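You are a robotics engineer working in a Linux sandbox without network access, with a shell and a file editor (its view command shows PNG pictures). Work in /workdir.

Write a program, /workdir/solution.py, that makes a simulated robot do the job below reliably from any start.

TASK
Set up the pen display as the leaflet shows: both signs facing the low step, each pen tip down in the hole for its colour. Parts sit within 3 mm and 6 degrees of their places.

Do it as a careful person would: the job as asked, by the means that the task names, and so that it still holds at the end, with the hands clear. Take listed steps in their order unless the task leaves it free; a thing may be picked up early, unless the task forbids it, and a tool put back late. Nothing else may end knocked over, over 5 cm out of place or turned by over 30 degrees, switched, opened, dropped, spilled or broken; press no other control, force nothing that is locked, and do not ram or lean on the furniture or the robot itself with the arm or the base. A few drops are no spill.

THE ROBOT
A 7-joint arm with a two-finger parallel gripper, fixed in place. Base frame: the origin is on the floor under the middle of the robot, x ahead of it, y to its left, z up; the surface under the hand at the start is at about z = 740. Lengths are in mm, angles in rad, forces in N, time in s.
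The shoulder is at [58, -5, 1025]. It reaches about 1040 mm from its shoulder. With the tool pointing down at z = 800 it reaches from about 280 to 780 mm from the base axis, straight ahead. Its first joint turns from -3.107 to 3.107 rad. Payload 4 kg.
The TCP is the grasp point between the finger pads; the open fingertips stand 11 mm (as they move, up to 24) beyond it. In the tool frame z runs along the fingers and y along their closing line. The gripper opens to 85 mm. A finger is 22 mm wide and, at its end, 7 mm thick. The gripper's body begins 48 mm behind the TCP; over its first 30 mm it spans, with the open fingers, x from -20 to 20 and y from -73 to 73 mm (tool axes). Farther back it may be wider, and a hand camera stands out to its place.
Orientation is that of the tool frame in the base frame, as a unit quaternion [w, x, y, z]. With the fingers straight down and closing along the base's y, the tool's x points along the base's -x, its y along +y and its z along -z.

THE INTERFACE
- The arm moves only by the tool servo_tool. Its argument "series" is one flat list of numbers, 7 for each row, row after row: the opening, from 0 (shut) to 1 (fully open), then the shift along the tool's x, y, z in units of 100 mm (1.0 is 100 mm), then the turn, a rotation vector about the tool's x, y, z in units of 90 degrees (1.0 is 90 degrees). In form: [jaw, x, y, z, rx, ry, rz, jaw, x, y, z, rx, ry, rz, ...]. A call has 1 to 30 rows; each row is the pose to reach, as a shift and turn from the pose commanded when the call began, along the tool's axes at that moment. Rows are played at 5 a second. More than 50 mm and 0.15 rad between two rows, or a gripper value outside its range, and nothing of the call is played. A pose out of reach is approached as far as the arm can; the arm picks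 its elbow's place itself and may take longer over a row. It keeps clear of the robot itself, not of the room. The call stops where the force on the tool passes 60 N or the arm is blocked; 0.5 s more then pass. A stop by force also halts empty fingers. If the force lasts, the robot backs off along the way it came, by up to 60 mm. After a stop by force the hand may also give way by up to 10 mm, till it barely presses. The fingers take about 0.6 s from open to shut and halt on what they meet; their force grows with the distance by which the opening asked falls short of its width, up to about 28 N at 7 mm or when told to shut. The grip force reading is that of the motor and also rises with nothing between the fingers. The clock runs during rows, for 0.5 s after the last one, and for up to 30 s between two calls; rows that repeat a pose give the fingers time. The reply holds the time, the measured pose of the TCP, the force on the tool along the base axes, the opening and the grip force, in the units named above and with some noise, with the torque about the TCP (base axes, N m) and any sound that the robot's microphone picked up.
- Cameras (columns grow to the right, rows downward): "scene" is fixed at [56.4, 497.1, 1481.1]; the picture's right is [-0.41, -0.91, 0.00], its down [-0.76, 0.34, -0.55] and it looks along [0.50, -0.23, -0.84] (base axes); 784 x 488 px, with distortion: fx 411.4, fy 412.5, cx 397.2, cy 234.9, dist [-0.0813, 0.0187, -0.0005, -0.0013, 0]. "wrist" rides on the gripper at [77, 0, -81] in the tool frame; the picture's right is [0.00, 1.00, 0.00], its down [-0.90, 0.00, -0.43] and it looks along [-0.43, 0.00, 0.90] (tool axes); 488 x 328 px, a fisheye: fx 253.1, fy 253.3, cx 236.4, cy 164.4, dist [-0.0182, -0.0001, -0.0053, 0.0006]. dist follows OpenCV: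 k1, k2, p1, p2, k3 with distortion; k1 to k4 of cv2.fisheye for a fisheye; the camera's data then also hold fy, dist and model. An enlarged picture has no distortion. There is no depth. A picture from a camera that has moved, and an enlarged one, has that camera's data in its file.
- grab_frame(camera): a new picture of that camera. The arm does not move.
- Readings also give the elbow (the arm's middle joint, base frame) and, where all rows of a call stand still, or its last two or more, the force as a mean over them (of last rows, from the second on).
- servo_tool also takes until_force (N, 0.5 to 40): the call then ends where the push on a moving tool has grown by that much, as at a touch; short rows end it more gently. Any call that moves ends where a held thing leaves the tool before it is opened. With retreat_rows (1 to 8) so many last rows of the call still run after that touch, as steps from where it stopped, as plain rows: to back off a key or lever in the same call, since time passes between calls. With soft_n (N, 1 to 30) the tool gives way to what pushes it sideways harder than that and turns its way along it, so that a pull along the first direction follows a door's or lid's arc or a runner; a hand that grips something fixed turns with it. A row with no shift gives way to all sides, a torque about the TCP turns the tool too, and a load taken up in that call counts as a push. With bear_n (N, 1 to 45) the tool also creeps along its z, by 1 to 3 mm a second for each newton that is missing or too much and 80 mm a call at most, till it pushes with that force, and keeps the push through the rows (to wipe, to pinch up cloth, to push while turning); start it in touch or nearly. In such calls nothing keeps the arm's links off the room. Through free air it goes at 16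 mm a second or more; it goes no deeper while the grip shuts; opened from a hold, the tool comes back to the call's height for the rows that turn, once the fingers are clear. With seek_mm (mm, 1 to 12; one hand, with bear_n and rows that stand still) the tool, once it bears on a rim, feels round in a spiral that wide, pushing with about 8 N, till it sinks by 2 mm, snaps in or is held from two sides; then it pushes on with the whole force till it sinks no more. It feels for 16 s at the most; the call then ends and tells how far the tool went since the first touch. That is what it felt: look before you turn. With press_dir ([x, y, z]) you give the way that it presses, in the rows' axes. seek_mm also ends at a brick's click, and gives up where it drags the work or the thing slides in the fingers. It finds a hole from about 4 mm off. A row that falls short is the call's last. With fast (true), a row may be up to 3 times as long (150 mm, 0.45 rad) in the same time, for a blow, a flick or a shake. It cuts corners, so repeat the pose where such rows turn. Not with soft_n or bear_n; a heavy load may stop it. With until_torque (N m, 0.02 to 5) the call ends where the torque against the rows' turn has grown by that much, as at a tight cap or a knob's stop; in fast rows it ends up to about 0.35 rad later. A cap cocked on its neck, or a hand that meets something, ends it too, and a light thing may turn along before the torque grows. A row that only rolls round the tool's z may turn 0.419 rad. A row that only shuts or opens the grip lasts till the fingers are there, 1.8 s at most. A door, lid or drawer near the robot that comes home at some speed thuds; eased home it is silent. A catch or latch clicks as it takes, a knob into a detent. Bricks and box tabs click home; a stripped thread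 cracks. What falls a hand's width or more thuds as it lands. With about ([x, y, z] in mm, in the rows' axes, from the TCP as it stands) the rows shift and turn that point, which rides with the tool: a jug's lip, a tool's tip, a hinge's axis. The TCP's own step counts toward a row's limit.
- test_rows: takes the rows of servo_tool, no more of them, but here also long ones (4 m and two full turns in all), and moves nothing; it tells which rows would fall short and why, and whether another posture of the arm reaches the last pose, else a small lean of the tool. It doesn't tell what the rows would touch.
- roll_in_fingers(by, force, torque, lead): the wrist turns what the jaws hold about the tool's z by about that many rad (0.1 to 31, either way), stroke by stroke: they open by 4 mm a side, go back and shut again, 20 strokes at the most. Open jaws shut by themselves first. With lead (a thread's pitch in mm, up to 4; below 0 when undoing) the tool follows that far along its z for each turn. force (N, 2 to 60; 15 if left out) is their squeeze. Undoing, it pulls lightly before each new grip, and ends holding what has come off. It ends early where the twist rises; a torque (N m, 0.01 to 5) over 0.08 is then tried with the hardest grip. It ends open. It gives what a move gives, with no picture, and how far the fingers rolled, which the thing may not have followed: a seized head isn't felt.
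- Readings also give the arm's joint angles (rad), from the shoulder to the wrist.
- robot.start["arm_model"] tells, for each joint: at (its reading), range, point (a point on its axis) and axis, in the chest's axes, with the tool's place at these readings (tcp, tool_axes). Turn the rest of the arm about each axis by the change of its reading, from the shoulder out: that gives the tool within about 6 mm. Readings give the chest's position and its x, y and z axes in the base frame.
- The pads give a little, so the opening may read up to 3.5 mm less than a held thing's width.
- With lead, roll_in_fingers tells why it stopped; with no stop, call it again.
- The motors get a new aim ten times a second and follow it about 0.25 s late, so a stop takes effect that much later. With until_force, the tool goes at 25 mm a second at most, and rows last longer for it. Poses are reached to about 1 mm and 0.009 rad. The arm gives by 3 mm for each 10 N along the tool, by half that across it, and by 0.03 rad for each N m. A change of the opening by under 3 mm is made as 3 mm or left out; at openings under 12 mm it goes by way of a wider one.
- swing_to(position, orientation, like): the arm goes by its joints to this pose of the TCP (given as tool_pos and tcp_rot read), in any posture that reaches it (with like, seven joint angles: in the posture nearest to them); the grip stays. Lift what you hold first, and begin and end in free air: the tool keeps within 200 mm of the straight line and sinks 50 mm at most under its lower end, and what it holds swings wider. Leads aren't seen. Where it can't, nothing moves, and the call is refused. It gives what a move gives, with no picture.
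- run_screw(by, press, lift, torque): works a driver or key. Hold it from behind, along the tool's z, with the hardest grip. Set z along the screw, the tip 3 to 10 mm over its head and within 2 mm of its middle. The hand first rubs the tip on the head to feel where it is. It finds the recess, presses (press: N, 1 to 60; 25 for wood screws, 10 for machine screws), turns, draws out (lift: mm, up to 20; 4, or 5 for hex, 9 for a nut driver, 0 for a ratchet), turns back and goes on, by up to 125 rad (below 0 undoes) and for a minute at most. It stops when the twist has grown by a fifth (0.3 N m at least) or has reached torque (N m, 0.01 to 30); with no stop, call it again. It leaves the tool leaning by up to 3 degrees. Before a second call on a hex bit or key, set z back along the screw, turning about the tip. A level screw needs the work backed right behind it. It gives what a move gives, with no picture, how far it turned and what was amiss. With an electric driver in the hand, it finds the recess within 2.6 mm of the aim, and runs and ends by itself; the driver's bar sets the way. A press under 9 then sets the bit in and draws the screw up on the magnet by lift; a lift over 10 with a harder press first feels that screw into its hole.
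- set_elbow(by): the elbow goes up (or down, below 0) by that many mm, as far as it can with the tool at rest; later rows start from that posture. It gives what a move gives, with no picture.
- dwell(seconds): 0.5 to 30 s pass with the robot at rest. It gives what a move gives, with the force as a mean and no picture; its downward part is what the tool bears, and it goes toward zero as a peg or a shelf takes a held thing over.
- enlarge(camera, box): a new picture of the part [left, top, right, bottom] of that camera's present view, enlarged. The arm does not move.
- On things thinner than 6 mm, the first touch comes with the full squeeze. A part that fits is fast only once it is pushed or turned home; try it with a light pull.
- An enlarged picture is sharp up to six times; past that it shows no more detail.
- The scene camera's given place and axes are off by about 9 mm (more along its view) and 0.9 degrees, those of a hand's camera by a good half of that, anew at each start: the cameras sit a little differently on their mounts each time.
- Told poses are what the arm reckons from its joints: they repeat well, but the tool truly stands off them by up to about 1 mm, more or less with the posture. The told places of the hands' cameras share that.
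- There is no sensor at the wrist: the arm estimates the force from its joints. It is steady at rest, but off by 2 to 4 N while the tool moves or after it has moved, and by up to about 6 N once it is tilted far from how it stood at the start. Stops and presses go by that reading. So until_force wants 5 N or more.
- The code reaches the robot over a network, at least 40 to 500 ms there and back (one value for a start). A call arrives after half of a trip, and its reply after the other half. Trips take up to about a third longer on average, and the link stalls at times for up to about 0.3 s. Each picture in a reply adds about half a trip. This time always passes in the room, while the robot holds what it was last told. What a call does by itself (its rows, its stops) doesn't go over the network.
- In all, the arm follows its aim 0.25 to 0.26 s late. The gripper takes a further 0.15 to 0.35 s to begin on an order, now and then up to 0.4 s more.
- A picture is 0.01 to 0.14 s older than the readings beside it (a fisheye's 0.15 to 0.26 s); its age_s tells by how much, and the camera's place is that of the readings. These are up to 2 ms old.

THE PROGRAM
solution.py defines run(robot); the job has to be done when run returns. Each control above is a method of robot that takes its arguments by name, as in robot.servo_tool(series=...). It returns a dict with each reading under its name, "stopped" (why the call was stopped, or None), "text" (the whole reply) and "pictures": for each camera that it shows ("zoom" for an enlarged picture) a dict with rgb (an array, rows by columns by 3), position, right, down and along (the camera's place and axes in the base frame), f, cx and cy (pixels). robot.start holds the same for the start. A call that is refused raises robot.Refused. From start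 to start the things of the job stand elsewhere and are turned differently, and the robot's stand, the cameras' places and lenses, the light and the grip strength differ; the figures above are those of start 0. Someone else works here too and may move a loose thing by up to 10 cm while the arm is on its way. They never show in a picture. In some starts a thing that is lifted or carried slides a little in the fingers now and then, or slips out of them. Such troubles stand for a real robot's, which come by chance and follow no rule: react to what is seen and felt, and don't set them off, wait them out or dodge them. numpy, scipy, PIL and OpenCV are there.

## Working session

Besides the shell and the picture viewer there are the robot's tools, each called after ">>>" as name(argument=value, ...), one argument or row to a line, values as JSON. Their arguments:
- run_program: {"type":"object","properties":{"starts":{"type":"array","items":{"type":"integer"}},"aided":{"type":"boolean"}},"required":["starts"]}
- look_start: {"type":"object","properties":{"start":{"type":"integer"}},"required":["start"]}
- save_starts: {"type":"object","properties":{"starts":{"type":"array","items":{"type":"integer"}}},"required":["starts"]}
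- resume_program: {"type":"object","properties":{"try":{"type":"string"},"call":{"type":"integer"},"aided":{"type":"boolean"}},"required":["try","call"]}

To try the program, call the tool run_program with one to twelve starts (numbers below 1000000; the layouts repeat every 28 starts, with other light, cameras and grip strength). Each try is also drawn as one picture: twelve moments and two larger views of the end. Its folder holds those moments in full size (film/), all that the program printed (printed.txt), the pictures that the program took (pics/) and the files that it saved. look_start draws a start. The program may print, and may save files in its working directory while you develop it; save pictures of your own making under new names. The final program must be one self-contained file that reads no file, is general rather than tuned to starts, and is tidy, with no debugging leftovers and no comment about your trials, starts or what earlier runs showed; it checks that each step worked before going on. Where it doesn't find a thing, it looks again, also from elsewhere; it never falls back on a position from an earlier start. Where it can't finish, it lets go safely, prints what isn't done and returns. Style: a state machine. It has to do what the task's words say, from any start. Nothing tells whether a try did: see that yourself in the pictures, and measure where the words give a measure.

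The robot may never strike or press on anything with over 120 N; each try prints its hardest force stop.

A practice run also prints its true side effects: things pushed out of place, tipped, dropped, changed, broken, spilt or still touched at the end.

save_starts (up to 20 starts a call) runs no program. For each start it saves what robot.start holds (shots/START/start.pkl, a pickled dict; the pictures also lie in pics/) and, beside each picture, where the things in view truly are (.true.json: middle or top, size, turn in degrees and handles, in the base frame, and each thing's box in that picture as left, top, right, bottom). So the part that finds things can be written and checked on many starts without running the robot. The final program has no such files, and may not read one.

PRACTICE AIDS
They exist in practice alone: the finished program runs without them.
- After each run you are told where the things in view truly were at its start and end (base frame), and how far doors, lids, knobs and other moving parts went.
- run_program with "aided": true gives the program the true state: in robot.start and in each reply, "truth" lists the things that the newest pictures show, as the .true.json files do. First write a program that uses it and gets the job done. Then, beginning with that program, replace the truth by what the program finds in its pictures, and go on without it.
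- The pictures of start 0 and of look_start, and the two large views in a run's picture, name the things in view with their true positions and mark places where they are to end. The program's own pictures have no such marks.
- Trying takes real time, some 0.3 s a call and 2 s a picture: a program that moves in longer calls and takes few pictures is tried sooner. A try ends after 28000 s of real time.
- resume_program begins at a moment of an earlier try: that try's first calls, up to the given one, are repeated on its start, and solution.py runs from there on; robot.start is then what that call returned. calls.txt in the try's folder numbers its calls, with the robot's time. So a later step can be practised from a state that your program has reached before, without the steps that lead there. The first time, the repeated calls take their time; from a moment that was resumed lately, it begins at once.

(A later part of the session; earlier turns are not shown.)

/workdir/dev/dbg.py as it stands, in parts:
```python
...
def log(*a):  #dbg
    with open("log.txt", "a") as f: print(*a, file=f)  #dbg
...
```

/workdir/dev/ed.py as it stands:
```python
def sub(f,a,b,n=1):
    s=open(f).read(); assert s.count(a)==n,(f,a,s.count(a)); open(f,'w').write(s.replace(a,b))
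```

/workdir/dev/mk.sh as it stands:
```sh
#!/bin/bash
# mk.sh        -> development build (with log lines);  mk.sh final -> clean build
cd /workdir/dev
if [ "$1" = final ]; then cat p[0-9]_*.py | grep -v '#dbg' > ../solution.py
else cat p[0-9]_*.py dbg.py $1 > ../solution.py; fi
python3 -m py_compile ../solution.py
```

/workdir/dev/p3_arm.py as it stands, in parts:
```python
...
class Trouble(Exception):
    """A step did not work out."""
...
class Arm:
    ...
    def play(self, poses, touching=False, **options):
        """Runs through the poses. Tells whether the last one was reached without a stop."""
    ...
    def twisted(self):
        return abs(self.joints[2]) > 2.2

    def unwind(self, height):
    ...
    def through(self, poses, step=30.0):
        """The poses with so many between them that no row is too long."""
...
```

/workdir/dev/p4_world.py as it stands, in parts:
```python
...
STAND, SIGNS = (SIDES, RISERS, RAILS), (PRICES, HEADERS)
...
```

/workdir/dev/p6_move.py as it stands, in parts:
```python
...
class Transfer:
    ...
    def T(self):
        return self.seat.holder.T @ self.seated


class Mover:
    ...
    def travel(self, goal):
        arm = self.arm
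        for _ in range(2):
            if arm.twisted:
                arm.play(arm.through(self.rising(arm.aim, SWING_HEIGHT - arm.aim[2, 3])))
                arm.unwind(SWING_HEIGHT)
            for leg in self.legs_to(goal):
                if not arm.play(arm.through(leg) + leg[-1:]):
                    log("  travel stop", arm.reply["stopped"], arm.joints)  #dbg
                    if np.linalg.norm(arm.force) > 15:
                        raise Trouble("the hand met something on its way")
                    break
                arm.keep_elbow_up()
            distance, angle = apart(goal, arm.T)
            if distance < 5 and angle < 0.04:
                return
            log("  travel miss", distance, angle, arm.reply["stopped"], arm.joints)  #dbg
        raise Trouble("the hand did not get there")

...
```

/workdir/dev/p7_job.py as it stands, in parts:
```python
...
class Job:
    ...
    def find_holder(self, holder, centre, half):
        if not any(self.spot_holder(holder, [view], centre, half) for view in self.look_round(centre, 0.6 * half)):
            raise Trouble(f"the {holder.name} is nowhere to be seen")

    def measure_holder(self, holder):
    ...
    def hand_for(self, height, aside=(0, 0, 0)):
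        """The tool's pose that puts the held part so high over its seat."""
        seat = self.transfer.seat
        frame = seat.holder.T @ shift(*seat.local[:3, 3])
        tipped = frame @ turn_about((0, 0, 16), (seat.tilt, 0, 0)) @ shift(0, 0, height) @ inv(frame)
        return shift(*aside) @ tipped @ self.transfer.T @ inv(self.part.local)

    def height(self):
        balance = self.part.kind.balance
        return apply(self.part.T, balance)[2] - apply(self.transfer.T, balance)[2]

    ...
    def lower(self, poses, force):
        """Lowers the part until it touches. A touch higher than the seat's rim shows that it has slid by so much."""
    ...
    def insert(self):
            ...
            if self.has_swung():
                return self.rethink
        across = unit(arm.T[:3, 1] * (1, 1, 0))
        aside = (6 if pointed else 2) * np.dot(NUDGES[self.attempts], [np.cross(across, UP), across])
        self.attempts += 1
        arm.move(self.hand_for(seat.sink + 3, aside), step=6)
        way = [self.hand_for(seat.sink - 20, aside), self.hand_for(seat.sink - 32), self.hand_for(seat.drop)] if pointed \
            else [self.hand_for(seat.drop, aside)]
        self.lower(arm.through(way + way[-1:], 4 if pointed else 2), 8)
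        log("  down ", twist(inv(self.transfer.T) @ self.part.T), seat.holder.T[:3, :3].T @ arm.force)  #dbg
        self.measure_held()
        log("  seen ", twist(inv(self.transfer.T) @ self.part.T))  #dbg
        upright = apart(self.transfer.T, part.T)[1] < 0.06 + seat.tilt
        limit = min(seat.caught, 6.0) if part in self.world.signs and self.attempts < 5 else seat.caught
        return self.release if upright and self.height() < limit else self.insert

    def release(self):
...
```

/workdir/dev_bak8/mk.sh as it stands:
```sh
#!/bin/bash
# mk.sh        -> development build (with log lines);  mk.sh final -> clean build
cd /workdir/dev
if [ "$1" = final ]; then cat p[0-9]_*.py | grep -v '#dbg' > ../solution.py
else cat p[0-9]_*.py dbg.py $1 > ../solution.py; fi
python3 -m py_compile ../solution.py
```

```bash
cd /workdir; cat runs/040_start212/printed.txt | cut -c1-420; grep -h -A4 "insert price" runs/03[1-9]*/log.txt | grep -E "felt|down" | sed 's/  */ /g' | cut -c1-130 | head -80
```

```text
start think [  0.5 -56.   49.8] F [ 1.177 -0.463  2.4  ] | pen r [  0.5 -21.3  51.9] y0.017 t0; pen r [-0.1 24.8 83.9] y-0.000 t0; price [  0.7 -55.3  45.9] y-0.000 t4; resin [  0.7   0.8 -12.1] y-0.000 t0; stepp [-74.4   0.7  87.9] y-0.000 t0; stepp [75.8  1.8 87.9] y-0.000 t0
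h25 True think [  0.4 -56.   44.9] F [-0.957 -1.051  2.1  ] | pen r [  0.5 -21.3  51.9] y0.017 t0; pen r [-0.1 24.8 83.9] y-0.000 t0; price [  0.7 -55.3  40.9] y-0.000 t4; resin [  0.7   0.8 -12.1] y-0.000 t0; stepp [-74.4   0.7  87.9] y-0.000 t0; stepp [75.8  1.8 87.9] y-0.000 t0
h20 True think [ -0.1 -55.2  40. ] F [-1.608 -2.018  1.6  ] | pen r [  0.5 -21.3  51.9] y0.017 t0; pen r [ 0.9 24.8 83.9] y-0.000 t0; price [ -0.2 -54.3  35.9] y0.017 t4; resin [  0.7   0.8 -12.1] y-0.000 t0; stepp [-74.4   0.7  87.9] y-0.000 t0; stepp [75.8  1.8 87.9] y-0.000 t0
h16 True think [ -0.5 -54.8  36.2] F [-1.43  -2.428  2.1  ] | pen r [  0.5 -21.3  51.9] y-0.000 t0; pen r [ 0.9 24.8 83.9] y-0.000 t0; price [ -0.2 -54.3  31.9] y-0.000 t4; resin [  0.7   0.8 -12.1] y-0.000 t0; stepp [-74.4   0.7  87.9] y-0.000 t0; stepp [75.8  1.8 87.9] y-0.000 t0
h13 True think [  0.6 -54.9  32.5] F [-1.713 -0.21   1.7  ] | pen r [  0.5 -21.3  51.9] y-0.000 t0; pen r [ 0.9 24.8 83.9] y-0.000 t0; price [  0.8 -54.3  28.9] y-0.000 t4; resin [  0.7   0.8 -12.1] y-0.000 t0; stepp [-74.4   0.7  87.9] y-0.000 t0; stepp [75.8  1.8 87.9] y-0.000 t0
h11 True think [ -0.1 -54.7  31.9] F [ 1.083 -0.357  4.2  ] | pen r [  0.5 -21.3  51.9] y-0.000 t0; pen r [-0.1 24.8 83.9] y-0.000 t0; price [ -0.2 -54.3  27.9] y-0.000 t4; resin [  0.7   0.8 -12.1] y-0.000 t0; stepp [-75.4   0.8  87.9] y-0.000 t0; stepp [74.8  1.9 87.9] y-0.000 t1
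h9 True think [  0.2 -54.6  30.8] F [ 1.966 -0.704  7.3  ] | pen r [  0.5 -21.3  51.9] y-0.000 t0; pen r [-0.1 24.8 83.9] y-0.000 t0; price [ -0.2 -54.3  26.9] y-0.000 t4; resin [  0.7   0.8 -12.1] y-0.000 t0; stepp [-74.4   0.7  87.9] y-0.000 t0; stepp [73.8  1.9 87.9] y-0.000 t1
h7 True think [ -0.1 -54.2  24.7] F [ 1.892 -0.2    2.2  ] | pen r [ -0.5 -21.2  51.9] y-0.000 t0; pen r [-1.1 23.9 83.9] y-0.000 t0; price [ -0.2 -54.3  20.9] y-0.000 t4; resin [  0.7   0.8 -12.1] y-0.000 t0; stepp [-76.4   0.8  87.9] y-0.000 t1; stepp [73.8  1.9 87.9] y-0.000 t1
h5 True think [ -0.1 -54.2  24.6] F [1.503 0.021 2.4  ] | pen r [ -0.5 -21.2  51.9] y-0.000 t0; pen r [-1.1 23.9 83.9] y-0.000 t0; price [ -0.2 -54.3  20.9] y-0.000 t4; resin [  0.7   0.8 -12.1] y-0.000 t0; stepp [-76.4   0.8  87.9] y-0.000 t1; stepp [73.8  1.9 87.9] y-0.000 t1
up15 think [ -0.1 -54.8  35.7] F [ 0.173 -0.51  -0.5  ] | pen r [ -0.5 -21.2  51.9] y-0.000 t0; pen r [-1.1 23.9 83.9] y-0.000 t0; price [ -0.2 -54.3  31.9] y-0.000 t4; resin [  0.7   0.8 -12.1] y-0.000 t0; stepp [-76.4   0.8  87.9] y-0.000 t1; stepp [72.8  2.  87.9] y-0.000 t1
up20 think [ -0.6 -57.   39.9] F [ 0.42  -1.524  0.5  ] | pen r [ -0.5 -21.2  51.9] y-0.000 t0; pen r [-2.1 23.9 83.9] y-0.000 t0; price [ -0.3 -56.3  35.9] y-0.000 t4; resin [  0.7   0.8 -12.1] y-0.000 t0; stepp [-77.4   0.9  87.9] y-0.000 t2; stepp [71.8  2.  87.9] y-0.000 t2
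up30 think [ -0.1 -55.2  50. ] F [-0.594 -1.771  0.2  ] | pen r [  0.5 -21.3  51.9] y-0.000 t0; pen r [ 0.9 24.8 83.9] y-0.000 t0; price [ -0.3 -55.3  45.9] y0.017 t4; resin [  0.7   0.8 -12.1] y-0.000 t0; stepp [-74.4   0.7  87.9] y-0.000 t0; stepp [75.8  1.8 87.9] y-0.000 t0
 down [ 0.307 1.054 4.413 0.071 -0.001 -0.003] [ 0.332 -1.091 1.2 ]
 down [ 0.575 1.018 3.464 0.071 -0.003 -0. ] [-0.879 -1.72 0.8 ]
 down [-0.016 1.286 3.595 0.07 0.002 0.001] [-1.002 1.461 0.7 ]
 down [-0.46 1.169 4.079 0.066 0.007 0.001] [2.129 0.747 0.6 ]
 down [ 0.518 0.522 4.149 0.072 -0.002 -0.002] [-0.214 -0.353 1.8 ]
 down [0.282 0.454 4.117 0.068 0.002 0.002] [-0.558 -0.315 -0.1 ]
 down [ 0.173 0.537 2.996 0.064 -0.001 -0. ] [ 1.758 2.263 -2.6 ]
 down [-0.078 0.078 4.12 0.073 0. 0.004] [ 0.582 -0.402 -1.7 ]
 felt 6.728102281376323 [-0.3 -1.1 0.5] stopped in row 12: the force o
 down [ 0.22 -0.12 6.768 0.068 -0.003 0.002] [-0.84 -0.771 0.5 ]
 down [ 0.006 1.171 4.501 0.074 0.002 -0.001] [-0.247 -1.144 0.1 ]
 down [ 0.246 1.038 3.632 0.068 0.004 -0.001] [0.153 0.277 0.8 ]
 down [-0.074 -0.299 -0.612 -0.001 0.004 -0.003] [1.542 1.619 1.6 ]
 down [-1.735 0.154 -0.613 -0.002 0.001 -0.002] [ 2.576 0.465 -0.6 ]
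 felt 7.67628078702046 [ 2. -1.5 -0.9] stopped in row 7: the force on
 down [0.326 0.503 7.676 0.001 0.001 0.002] [ 2.45 0.5 -0.9 ]
 down [ 0.459 0.798 3.732 0.004 -0.005 0.001] [0.085 2.201 7.5 ]
 down [-0.542 -0.089 4.168 0.065 -0.001 0.001] [-1.071 -0.935 1.2 ]
 down [-0.119 0.02 4.307 0.062 0.004 -0.003] [-0.446 -2.033 0.5 ]
 down [-0.496 -0.294 -0.553 -0.002 -0.001 -0.004] [ 0.793 -1.556 1.2 ]
 down [-0.981 -0.565 -0.091 0.002 0.004 0.003] [ 1.688 -3.458 -2.2 ]
 felt 7.763860270905639 [0.9 1.4 2.6] stopped in row 7: the force on
 down [-0.994 -1.198 7.764 0.002 -0.001 -0.001] [-0.291 1.639 2.6 ]
 felt 7.758566380846105 [0.9 2.3 1.8] stopped in row 7: the force on
 down [-1.143 -0.881 7.759 -0.004 0.004 -0.002] [-0.903 2.299 1.8 ]
 felt 8.016837526470908 [-0.8 1.4 1.3] stopped in row 7: the force on
 down [-0.285 -1.282 8.017 0.004 0.006 0.004] [-1.538 0.484 1.3 ]
 down [-0.747 0.255 3.379 -0.005 -0. 0.002] [0.247 0.911 8.1 ]
 down [-0.525 1.267 4.727 0.073 0. -0.001] [ 1.48 -1.292 1.6 ]
 down [ 0.04 0.27 3.999 0.07 -0.003 0.002] [-0.915 -0.111 0.8 ]
 down [-0.421 -0.091 0.182 0.005 0.002 0. ] [ 0.536 -1.083 2.1 ]
 down [-1.34 -0.632 0.298 0.003 0. -0.002] [ 2.123 -2.774 -2.4 ]
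 felt 7.312068860163777 [0.4 1. 2.4] stopped in row 7: the force on
 down [-0.479 -1.521 7.312 -0.004 -0.002 -0.001] [-0.387 1.005 2.4 ]
 felt 7.2866194492982 [-0.1 0.7 2.6] stopped in row 7: the force on
 down [ 0.576 -0.137 7.287 -0.001 -0.002 0. ] [-0.55 0.444 2.6 ]
 felt 7.128084889274987 [0.5 1.4 2.6] stopped in row 8: the force on
 down [-0.005 -2.304 7.129 -0.007 0. -0.002] [-0.587 1.366 2.6 ]
 felt 7.349494717324092 [1.3 1.8 2.7] stopped in row 8: the force on
 down [-0.203 0.058 7.35 -0.003 -0.003 -0.003] [-0.273 2.203 2.7 ]
 felt 7.434150019507001 [1.1 1.6 2.4] stopped in row 7: the force on
 down [-2.137 -0.902 7.434 -0.003 0.001 -0.001] [-0.285 1.921 2.4 ]
 down [ 1.576 0.12 2.739 -0.002 -0.004 -0.001] [-1.471 0.406 7.9 ]
 down [-0.066 1.025 3.355 0.07 0.002 -0.001] [-0.454 1.115 0.5 ]
 down [-3.097 -0.132 -0.779 0.004 -0.001 -0.007] [1.846 1.184 6.1 ]
 felt 4.157895344340204 [ 2.6 -2.7 0.2] stopped in row 8: the force on
 down [-0.889 -0.628 4.158 -0.004 0.006 -0. ] [3.745 0.157 0.2 ]
 down [ 0.061 0.593 4.147 0.074 -0.001 0.001] [ 0.488 -1.861 2.4 ]
 down [-0.187 0.788 4.515 0.072 0.001 0.001] [0.451 1.417 1.2 ]
 down [ 1.07 -0.485 0.177 0.005 -0.001 -0.008] [3.207 5.008 3.6 ]
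 felt 8.713707578088247 [-1.5 1.2 -1. ] stopped in row 6: the force on
 down [-0.215 1.529 8.714 0.003 0.003 0.003] [-1.907 -0.228 -1. ]
 felt 8.3793641675353 [-1.3 1.1 0. ] stopped in row 6: the force on
 down [ 0.552 0.906 8.379 0.002 0.003 -0.001] [-1.696 -0.156 0. ]
 felt 8.752230148614899 [-1. 0.6 -0.3] stopped in row 6: the force on
 down [-0.049 1.863 8.752 -0. 0.002 0.006] [-1.129 -0.292 -0.3 ]
 down [ 0.485 -0.75 0.405 -0.005 0.001 -0.002] [ 0.574 -0.985 2.2 ]
 down [-0.421 1.072 3.891 0.07 -0.003 0.004] [ 1.729 -1.942 1.3 ]
 down [-1.059 0.437 0.397 0.002 0. -0.003] [ 1.062 -0.207 0.8 ]
 down [-0.074 0.176 -0.419 -0.001 0.001 0.004] [ 2.419 -0.103 0.8 ]
 down [-0.554 0.964 4.424 0.073 0.003 -0. ] [-1.261 -0.331 -0.9 ]
 down [ 0.031 0.637 3.754 0.07 -0. 0.004] [-1.1 -0.933 -0.9 ]
 down [-0.337 0.476 3.812 0.073 0.004 -0.001] [ 0.197 -1.087 1.4 ]
 down [ 0.38 0.793 3.815 0.071 -0.004 -0.001] [-1.018 1.861 -1.8 ]
 down [-0.106 0.763 3.631 0.074 -0.001 0.003] [-0.976 -0.167 0.1 ]
 felt 12.160268673087558 [1.1 0.8 1.9] stopped in row 10: the force o
 down [ 0.027 0.516 12.207 0.073 -0.009 0.007] [-1.14 -0.742 1.9 ]
 down [-0.469 0.825 4.012 0.07 0.002 0. ] [ 0.033 -2.14 0.3 ]
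 down [-0.75 0.639 7.147 0.073 0.014 -0.003] [2.661 1.389 4.9 ]
 down [0.271 0.878 3.894 0.074 0.003 0.001] [-1.25 0.083 -0.1 ]
 down [-0.222 0.76 3.808 0.07 0. 0.006] [0.657 0.882 1.7 ]
 down [-0.658 -0.207 5.668 0.067 0.003 -0.007] [-0.634 -1.311 3.2 ]
 down [ 0.052 0.757 3.779 0.071 -0.005 0.002] [1.43 1.111 3.7 ]
 down [ 0.517 1.63 3.546 0.074 -0.001 0.001] [-0.918 -1.516 0. ]
 felt 8.046288083179547 [-0.2 -1.2 1.4] stopped in row 12: the force o
 down [-0.42 0.774 8.087 0.068 -0. -0.001] [1.137 0.432 1.4 ]
 down [-0.259 0.675 4.449 0.068 0.002 -0.001] [ 1.324 -1.08 0.4 ]
```

```bash
cd /workdir; for p in header "left side" "right side" "low rail" "high rail" riser; do echo "== $p"; grep -A4 "insert $p" runs/03[1-9]*/log.txt | grep -E "down" | sed 's/  */ /g;s/runs.//;s/.log.txt//' | tr -d '[]' | awk '{printf "%s %.1f (%.1f,%.1f) F%.0f | ", substr($1,10,3), $5, $3, $4, $11}'; echo; done
```

```text
== header
201 0.8 (0.2,-0.3) F5 | 202 -0.0 (0.3,-0.2) F3 | 203 -0.2 (-0.3,-0.3) F3 | 204 -0.9 (0.0,0.5) F1 | 205 0.3 (-0.3,-0.2) F5 | 206 -0.3 (0.5,0.1) F4 | 207 0.4 (0.2,-0.2) F1 | 208 2.9 (0.4,-0.2) F1 | 105 0.4 (0.6,-0.4) F2 | 107 -0.2 (0.8,-0.4) F1 | 107 0.7 (-0.4,0.3) F4 | 107 0.7 (-0.4,-0.1) F5 | 109 -0.1 (0.1,0.3) F3 | 109 0.1 (-0.8,-0.4) F0 | 109 -1.4 (-0.1,-0.0) F0 | 201 8.1 (0.7,-0.5) F2 | 201 8.2 (0.5,-0.7) F2 | 201 7.8 (0.3,-1.5) F1 | 201 21.9 (1.0,1.2) F1 | 201 7.7 (-0.7,-0.7) F2 | 109 -0.0 (0.9,0.0) F3 | 109 6.8 (-0.3,-0.6) F1 | 109 6.6 (-0.7,-0.4) F-0 | 109 9.5 (-0.8,0.6) F-0 | 109 9.5 (-0.4,-2.0) F1 | 109 3.8 (0.3,0.3) F-1 | 109 18.2 (0.5,0.1) F-1 | 109 18.0 (-0.4,-0.3) F0 | 109 18.1 (0.7,-0.8) F0 | 109 17.6 (-0.4,0.4) F0 | 109 18.0 (-0.7,0.2) F1 | 109 17.9 (2.3,0.3) F0 | 109 17.8 (-4.0,-0.1) F3 | 109 18.3 (4.5,0.1) F0 | 109 18.0 (0.1,-0.3) F2 | 109 12.5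 (0.6,-0.0) F2 | 109 12.5 (0.0,0.1) F0 | 109 12.6 (1.4,-0.4) F0 | 109 12.4 (0.5,1.1) F2 | 109 12.5 (-1.7,0.1) F-1 | 109 12.6 (2.8,-0.4) F0 | 109 12.3 (-3.1,-0.4) F2 | 109 12.2 (4.9,0.5) F2 | 109 12.4 (0.2,-0.0) F-3 | 109 12.4 (0.8,-0.4) F1 | 109 12.2 (1.0,-0.1) F-0 | 109 12.4 (0.6,-0.7) F-1 | 109 24.6 (1.3,0.4) F0 | 109 11.9 (-1.8,0.1) F2 | 109 12.1 (2.6,-0.5) F-1 | 109 12.1 (-4.0,-0.5) F1 | 109 12.2 (4.8,-0.3) F-1 | 109 12.0 (0.5,0.1) F1 | 114 0.2 (0.9,-0.1) F2 | 114 0.9 (-0.3,-0.8) F7 | 109 -0.4 (0.4,0.2) F5 | 109 0.2 (-1.5,0.3) F0 | 109 0.1 (-0.3,0.2) F4 | 109 2.9 (-0.0,-0.1) F-0 | 117 -0.2 (0.4,0.1) F4 | 118 -1.1 (1.1,-0.8) F2 | 118 0.7 (-0.1,-1.0) F6 | 119 -1.1 (0.4,-0.5) F4 | 119 0.7 (-0.8,-0.5) F7 | 120 0.7 (0.3,0.5) F4 | 209 -0.2 (-0.2,-0.3) F3 | 210 -0.3 (0.1,-0.3) F3 | 211 0.4 (0.1,0.1) F6 | 213 -0.2 (0.1,-0.2) F1 | 214 5.2 (0.3,0.0) F2 | 215 0.1 (0.1,-0.3) F4 | 216 0.6 (0.4,-0.1) F4 | 218 0.0 (-0.3,0.5) F6 | 219 0.2 (-0.7,0.2) F5 | 220 12.5 (-0.9,-0.2) F2 | 220 12.6 (-0.3,0.0) F1 | 220 12.8 (-0.7,0.4) F2 | 220 12.5 (-0.3,-1.4) F1 | 220 0.6 (1.8,-0.2) F5 | 
== left side
201 6.2 (0.2,-0.4) F1 | 202 1.5 (-0.1,-1.2) F2 | 203 -0.8 (-0.5,0.2) F3 | 204 -0.2 (-0.1,0.7) F3 | 205 -0.7 (0.4,0.9) F3 | 206 -0.8 (0.5,0.1) F2 | 207 -0.6 (0.3,0.3) F-2 | 208 -0.9 (-0.3,-0.4) F0 | 105 7.7 (0.2,-0.4) F2 | 105 7.8 (-0.3,-0.0) F1 | 105 8.3 (-0.3,-0.4) F-0 | 105 12.7 (1.5,-0.9) F1 | 105 8.9 (-0.0,2.2) F1 | 105 12.2 (0.6,-2.7) F1 | 105 14.0 (0.6,3.2) F1 | 105 12.9 (0.7,-4.0) F-1 | 105 -0.7 (-0.2,-0.3) F2 | 107 1.1 (-0.5,0.8) F4 | 109 3.5 (-0.1,0.4) F1 | 201 2.0 (0.2,-0.0) F1 | 108 0.6 (1.6,0.9) F2 | 108 0.1 (-0.6,-0.3) F2 | 109 13.9 (1.0,0.4) F1 | 109 -0.1 (-0.1,-0.5) F3 | 110 13.6 (0.4,-0.1) F-2 | 110 -1.6 (-0.1,-0.4) F-1 | 110 -0.5 (-0.2,-0.4) F0 | 111 12.4 (0.9,1.6) F0 | 111 13.5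 (0.6,-0.0) F-0 | 111 15.0 (0.0,1.4) F-1 | 111 13.2 (1.8,-0.4) F0 | 111 15.6 (3.4,-1.0) F-0 | 111 15.6 (-1.1,-0.9) F1 | 111 14.8 (4.4,0.0) F1 | 111 15.3 (-3.4,0.0) F1 | 111 1.6 (0.9,-0.4) F8 | 111 -0.8 (-0.0,0.0) F1 | 112 -0.4 (-1.2,-0.8) F1 | 112 5.7 (-0.0,-0.1) F2 | 112 15.4 (2.5,1.3) F2 | 112 12.4 (0.5,-0.1) F-0 | 112 -0.3 (0.0,0.6) F3 | 112 -0.7 (-0.2,0.5) F1 | 113 1.0 (-0.4,-0.1) F3 | 114 0.3 (0.4,-0.9) F5 | 115 4.5 (-0.2,-0.7) F-0 | 115 15.4 (-0.6,-0.2) F-1 | 115 15.5 (-0.6,1.1) F1 | 115 15.3 (-0.6,0.3) F1 | 115 15.6 (0.1,1.4) F0 | 115 15.6 (-0.3,-1.8) F-1 | 115 15.5 (0.2,2.2) F-0 | 115 12.2 (-0.2,-4.9) F-0 | 115 16.3 (-0.3,-0.1) F-1 | 115 2.0 (-0.5,0.2) F4 | 115 6.6 (-0.5,-0.7) F0 | 115 5.4 (-1.0,-0.2) F0 | 115 4.7 (0.0,0.1) F-0 | 115 5.0 (-0.2,2.4) F0 | 115 0.6 (-0.4,-3.1) F3 | 116 -0.8 (0.2,-0.5) F3 | 108 0.4 (1.3,0.0) F2 | 108 -0.7 (-0.9,0.1) F2 | 109 -0.1 (0.1,-0.6) F5 | 111 -0.7 (0.1,0.6) F2 | 113 1.2 (-0.2,0.1) F4 | 117 -0.2 (0.1,0.2) F2 | 118 -0.1 (0.1,-1.0) F3 | 119 -0.0 (0.1,-0.3) F2 | 120 -0.4 (-0.2,-0.1) F-0 | 209 -0.4 (-0.6,0.3) F3 | 210 0.6 (-0.0,0.1) F2 | 211 7.7 (0.2,0.1) F2 | 211 -0.1 (-0.4,-0.0) F5 | 212 0.7 (0.2,-0.7) F8 | 213 -0.6 (-0.5,-0.3) F1 | 214 1.1 (-0.1,-0.1) F6 | 215 -0.6 (-0.0,0.0) F2 | 216 -0.1 (-0.2,0.3) F4 | 218 -0.0 (-0.1,0.1) F4 | 219 2.1 (-0.6,0.3) F8 | 220 14.3 (-1.2,-0.3) F2 | 220 1.9 (0.0,-0.7) F7 | 
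== right side
201 -1.2 (0.3,-0.3) F3 | 202 -0.1 (-0.1,-0.1) F6 | 203 -0.5 (-0.4,-0.2) F4 | 204 -0.0 (-0.2,0.9) F6 | 205 -1.6 (-0.1,0.0) F1 | 206 0.5 (0.2,0.9) F3 | 207 -0.2 (-0.2,0.2) F0 | 208 -0.1 (-0.3,0.0) F4 | 105 12.9 (-0.0,0.6) F1 | 105 -0.4 (-0.2,0.8) F3 | 107 0.6 (0.3,-0.5) F5 | 108 -0.4 (-0.5,-0.5) F2 | 108 0.1 (-0.8,1.0) F0 | 109 1.6 (-0.4,0.6) F6 | 110 0.3 (0.8,0.2) F5 | 110 13.5 (-1.7,0.9) F-4 | 110 0.4 (-0.8,-0.8) F3 | 110 0.3 (-0.1,0.2) F3 | 201 -1.1 (0.1,0.3) F0 | 108 0.1 (-0.2,-0.3) F2 | 108 4.8 (-2.3,0.6) F3 | 108 5.5 (-1.0,-1.2) F1 | 108 1.4 (-1.4,1.4) F6 | 109 0.2 (0.6,0.3) F3 | 110 0.6 (0.6,-0.7) F-0 | 110 0.2 (0.4,-0.3) F2 | 110 0.8 (0.1,-0.3) F5 | 112 13.8 (0.2,0.5) F-1 | 112 15.6 (0.3,-0.1) F1 | 112 15.3 (-0.6,-0.0) F0 | 112 14.9 (0.4,-0.1) F-0 | 112 5.5 (0.1,2.2) F0 | 112 15.3 (1.4,-2.0) F0 | 112 16.2 (0.9,4.4) F0 | 112 14.8 (-0.0,-3.7) F-1 | 112 14.8 (0.3,-0.1) F0 | 112 -0.5 (0.1,0.5) F6 | 112 0.4 (-0.5,-0.1) F3 | 113 0.5 (-0.0,-0.6) F4 | 114 -0.1 (0.3,-0.2) F3 | 115 2.8 (-0.3,0.3) F-1 | 116 -1.0 (-0.2,0.3) F2 | 109 -1.1 (0.5,-0.5) F-0 | 111 -0.7 (0.2,-0.3) F3 | 113 0.6 (-0.2,-0.1) F5 | 117 -0.7 (0.2,0.6) F3 | 118 -0.5 (0.3,0.0) F3 | 119 -0.6 (-0.0,0.1) F2 | 120 2.0 (0.1,0.2) F5 | 209 12.7 (-0.2,-0.8) F-0 | 209 -0.4 (-0.4,0.4) F2 | 210 0.4 (-0.2,-0.5) F4 | 211 7.0 (-0.1,3.0) F1 | 211 -0.3 (0.0,0.0) F3 | 212 10.7 (0.5,0.4) F2 | 212 0.5 (0.4,-0.5) F2 | 213 0.6 (-0.2,-0.0) F5 | 214 -0.5 (-0.2,0.0) F3 | 215 -0.8 (-0.3,0.3) F2 | 216 15.2 (0.4,0.2) F1 | 216 13.5 (-1.0,-0.4) F-1 | 216 13.8 (-1.2,-0.6) F-0 | 216 15.5 (1.1,0.9) F2 | 216 15.6 (0.2,1.6) F1 | 216 14.0 (0.2,-2.4) F0 | 216 13.9 (-0.5,3.9) F0 | 216 13.8 (0.2,-5.1) F3 | 216 0.8 (-0.5,-1.3) F4 | 218 -0.3 (-0.0,0.5) F7 | 219 0.2 (0.4,-0.2) F4 | 220 0.7 (-0.3,-0.2) F5 | 
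== low rail
201 0.4 (0.5,-0.2) F4 | 202 0.1 (0.2,0.3) F2 | 203 0.2 (-0.2,0.1) F5 | 204 -0.2 (-0.4,0.7) F3 | 205 -0.6 (0.4,0.4) F2 | 206 -0.1 (0.0,-0.1) F2 | 207 -0.1 (0.1,-0.4) F2 | 208 0.0 (-0.4,-0.0) F3 | 105 0.0 (-0.5,-0.4) F4 | 107 -0.0 (-0.2,-0.2) F5 | 109 -0.3 (-0.1,-0.1) F2 | 201 -0.2 (-0.3,-0.2) F4 | 109 0.2 (-0.4,-0.3) F5 | 113 -0.1 (-0.1,0.2) F-0 | 114 -0.6 (-0.9,0.3) F6 | 115 0.1 (-0.0,0.6) F1 | 116 -0.9 (0.4,0.1) F2 | 109 0.0 (0.5,-0.5) F4 | 113 -0.1 (0.3,0.2) F3 | 117 -0.5 (-0.7,-0.3) F2 | 118 0.4 (0.3,-0.2) F3 | 119 -0.7 (-0.2,-0.2) F3 | 120 0.3 (0.3,0.5) F2 | 209 -0.1 (0.5,0.4) F4 | 210 1.0 (-0.0,0.2) F4 | 211 -0.3 (-0.1,0.0) F2 | 212 -0.5 (-0.1,0.1) F5 | 213 0.2 (-0.2,-0.5) F5 | 214 -0.0 (0.4,-0.3) F4 | 215 -0.3 (0.6,-0.1) F2 | 216 0.1 (-0.0,-0.2) F4 | 218 0.1 (-0.1,0.1) F5 | 219 -0.1 (0.2,-0.0) F4 | 220 -0.9 (-0.3,-0.2) F3 | 
== high rail
201 -0.3 (-0.4,-0.2) F4 | 202 -0.4 (-0.7,0.1) F3 | 203 -0.4 (-0.1,-0.5) F2 | 204 -0.2 (-0.1,0.4) F1 | 205 -0.2 (-0.4,0.4) F5 | 206 -0.5 (0.0,-0.1) F2 | 207 4.5 (-0.0,0.2) F-1 | 208 -0.1 (-0.0,0.3) F2 | 105 -0.2 (-0.0,0.5) F5 | 107 -0.7 (-0.5,-0.2) F4 | 109 0.3 (-0.2,-0.3) F4 | 201 -0.2 (-0.1,0.1) F3 | 109 -0.2 (-0.6,0.3) F2 | 113 -0.2 (-0.3,-0.1) F0 | 114 -0.4 (0.0,0.0) F5 | 115 0.4 (0.2,-0.5) F4 | 116 -0.4 (0.1,0.4) F4 | 109 -0.2 (-0.1,-0.5) F4 | 113 -0.1 (-0.2,-0.0) F1 | 117 -0.3 (-0.2,0.2) F3 | 118 -0.9 (-0.2,0.1) F3 | 119 -0.3 (-0.8,-0.6) F4 | 120 -0.4 (0.2,0.1) F2 | 209 -0.3 (-0.1,0.4) F5 | 210 -0.4 (-0.2,0.0) F0 | 211 -0.1 (0.5,0.1) F2 | 212 -0.5 (-0.1,-0.1) F4 | 213 0.0 (0.0,0.3) F3 | 214 -0.1 (-0.8,-0.5) F5 | 215 -0.2 (-0.2,0.6) F4 | 216 0.7 (-0.3,-0.4) F5 | 218 0.1 (0.1,-0.8) F7 | 219 -0.4 (-0.2,-0.4) F1 | 220 -0.7 (-0.1,-0.5) F2 | 
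== riser
201 -0.4 (0.2,-0.1) F1 | 202 0.3 (-0.1,-0.2) F2 | 203 -0.2 (-0.1,-0.2) F5 | 204 -0.4 (-0.1,0.0) F2 | 205 0.3 (0.1,0.2) F3 | 206 -0.1 (-0.0,0.4) F2 | 207 -0.1 (-0.2,-0.3) F2 | 208 -0.1 (0.0,-0.6) F0 | 105 -0.1 (0.5,-0.2) F3 | 107 0.4 (-0.3,-0.1) F3 | 109 0.2 (0.0,0.1) F3 | 201 0.1 (0.1,0.2) F4 | 109 -0.1 (0.3,-0.5) F1 | 113 5.0 (0.6,0.5) F1 | 113 4.3 (-0.0,-0.2) F-2 | 113 0.1 (0.0,-0.6) F2 | 114 -0.2 (0.0,0.1) F1 | 115 0.1 (-0.0,-0.1) F1 | 116 -0.2 (0.1,-0.5) F3 | 109 -0.3 (0.4,0.1) F2 | 113 -0.3 (-0.2,-0.4) F1 | 117 0.0 (0.5,-0.3) F2 | 118 -0.1 (0.3,0.2) F1 | 119 0.6 (0.2,0.5) F3 | 120 -0.3 (0.2,0.1) F1 | 209 -0.1 (0.2,0.1) F3 | 210 -0.2 (-0.2,-0.3) F2 | 211 -0.3 (0.0,0.1) F1 | 212 -0.0 (-0.0,-0.4) F7 | 213 -0.4 (0.3,-0.0) F1 | 214 -0.1 (0.3,0.1) F2 | 215 -0.2 (0.1,-0.5) F2 | 216 5.0 (-0.7,-0.5) F-1 | 216 -0.4 (0.2,-0.1) F3 | 218 -0.9 (-0.1,0.3) F2 | 219 -0.1 (0.2,0.0) F2 | 220 -0.1 (0.4,-0.4) F2 | 
```

```bash
cd /workdir/dev; python3 - <<'E'
from ed import sub
sub('p3_arm.py','''        return abs(self.joints[2]) > 2.2
''','''        """Whether the shoulder leans back or the upper arm is rolled far round. From there, joints run into their limits."""
        return self.joints[1] < -0.2 or abs(self.joints[2]) > 2.2
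''')
sub('p6_move.py','''        for _ in range(2):
            if arm.twisted:
''','''        for last_try in (False, False, True):
            if arm.twisted or last_try:
''')
sub('p7_job.py','''        self.lower(arm.through(way + way[-1:], 4 if pointed else 2), 8)
''','''        self.lower(arm.through(way + way[-1:], 4 if pointed else 2), 8)
        if seat.tilt and 6 < self.height() < 15:
            self.work_down()
''')
sub('p7_job.py','''        limit = min(seat.caught, 6.0) if part in self.world.signs and self.attempts < 5 else seat.caught
        return self.release if upright and self.height() < limit else self.insert
''','''        doubtful = part.kind in SIGNS and not seat.tilt and self.attempts < 5 and self.height() > 6
        return self.release if upright and self.height() < seat.caught and not doubtful else self.insert

    def work_down(self):
        """Works a tipped sign down whose notches rub on the sides. If it were pulled back, it could take them along."""
        seat = self.transfer.seat
        for aside in (0, 1, -1):
            poses = [self.hand_for(seat.drop, k * seat.T[:3, 0]) for k in (aside, aside, 0, 0)]
            self.arm.play(self.arm.through(poses, 2), until_force=14)
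            log("  work down", aside, self.height(), self.arm.force, str(self.arm.reply["stopped"])[:30])  #dbg
            if self.height() < 6:
                break
''')
sub('p7_job.py','''            raise Trouble(f"the {holder.name} is nowhere to be seen")
''','''            self.troubles += 5
            raise Trouble(f"the {holder.name} is nowhere to be seen")
''')
E
./mk.sh; grep -n "^15[0-6]\b" ../runs/039_start212/calls.txt | cut -c1-200
```

```text
150:150 332.2 s enlarge
151:151 332.5 s enlarge
152:152 336.8 s servo_tool
153:153 336.9 s enlarge
154:154 338.3 s servo_tool
155:155 340.9 s servo_tool
156:156 341.0 s enlarge
```

>>> resume_program(
  try="039_start212",
  call=153,
  aided=true,
)

```text
start 212: the program ran to its end; ended at 700 s after 184 calls; force stops 0; side effects: none; picture: runs/041_start212/film.png
truly, at the start (base frame, mm): resin base middle [442.0, 33.0, 752.0], turned -177.0 degrees; stepped side middle [528.0, 398.0, 846.0], turned -91.0 degrees; stepped side middle [527.0, 323.0, 846.0], turned -91.0 degrees; riser block middle [533.0, 215.0, 777.0], turned -82.0 degrees; pen rail middle [363.0, 326.0, 770.0], turned -91.0 degrees; pen rail middle [420.0, 325.0, 770.0], turned -91.0 degrees; header sign middle [596.0, -288.0, 775.0], turned -98.0 degrees; price sign middle [532.0, -279.0, 766.0], turned -98.0 degrees; green click pen middle [385.0, -319.0, 830.0], turned -98.0 degrees; blue click pen middle [453.0, -267.0, 830.0], turned -98.0 degrees; purple click pen middle [400.0, -202.0, 830.0], turned -98.0 degrees; red click pen middle [443.0, -329.0, 830.0], turned -98.0 degrees; gold click pen middle [460.0, -208.0, 830.0], turned -98.0 degrees; pink click pen middle [393.0, -259.0, 830.0],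 turned -98.0 degrees; stand parts board middle [471.0, 324.0, 753.0], turned -91.0 degrees
truly, at the end (base frame, mm): resin base middle [442.0, 33.0, 752.0], turned -177.0 degrees; stepped side middle [367.0, 28.0, 852.0], turned -177.0 degrees; stepped side middle [517.0, 36.0, 852.0], turned -177.0 degrees; riser block middle [444.0, 9.0, 777.0], turned -177.0 degrees; pen rail middle [442.0, 54.0, 816.0], turned -177.0 degrees; pen rail middle [443.0, 8.0, 848.0], turned -177.0 degrees; header sign middle [446.0, -24.0, 953.0], turned -177.0 degrees; price sign middle [439.0, 87.0, 784.0], turned -177.0 degrees; green click pen middle [482.0, 9.0, 862.0], turned 3.0 degrees; blue click pen middle [442.0, 7.0, 862.0], turned 3.0 degrees; purple click pen middle [405.0, 5.0, 862.0], turned 3.0 degrees; red click pen middle [480.0, 55.0, 830.0], turned 3.0 degrees; gold click pen middle [442.0, 53.0, 830.0], turned 3.0 degrees; pink click pen middle [402.0, 51.0, 830.0], turned 3.0 degrees; pen display leaflet middle [784.0, -20.0, 873.0], turned -88.0 degrees
The pen display is set up.
VERDICT ok t 700
```

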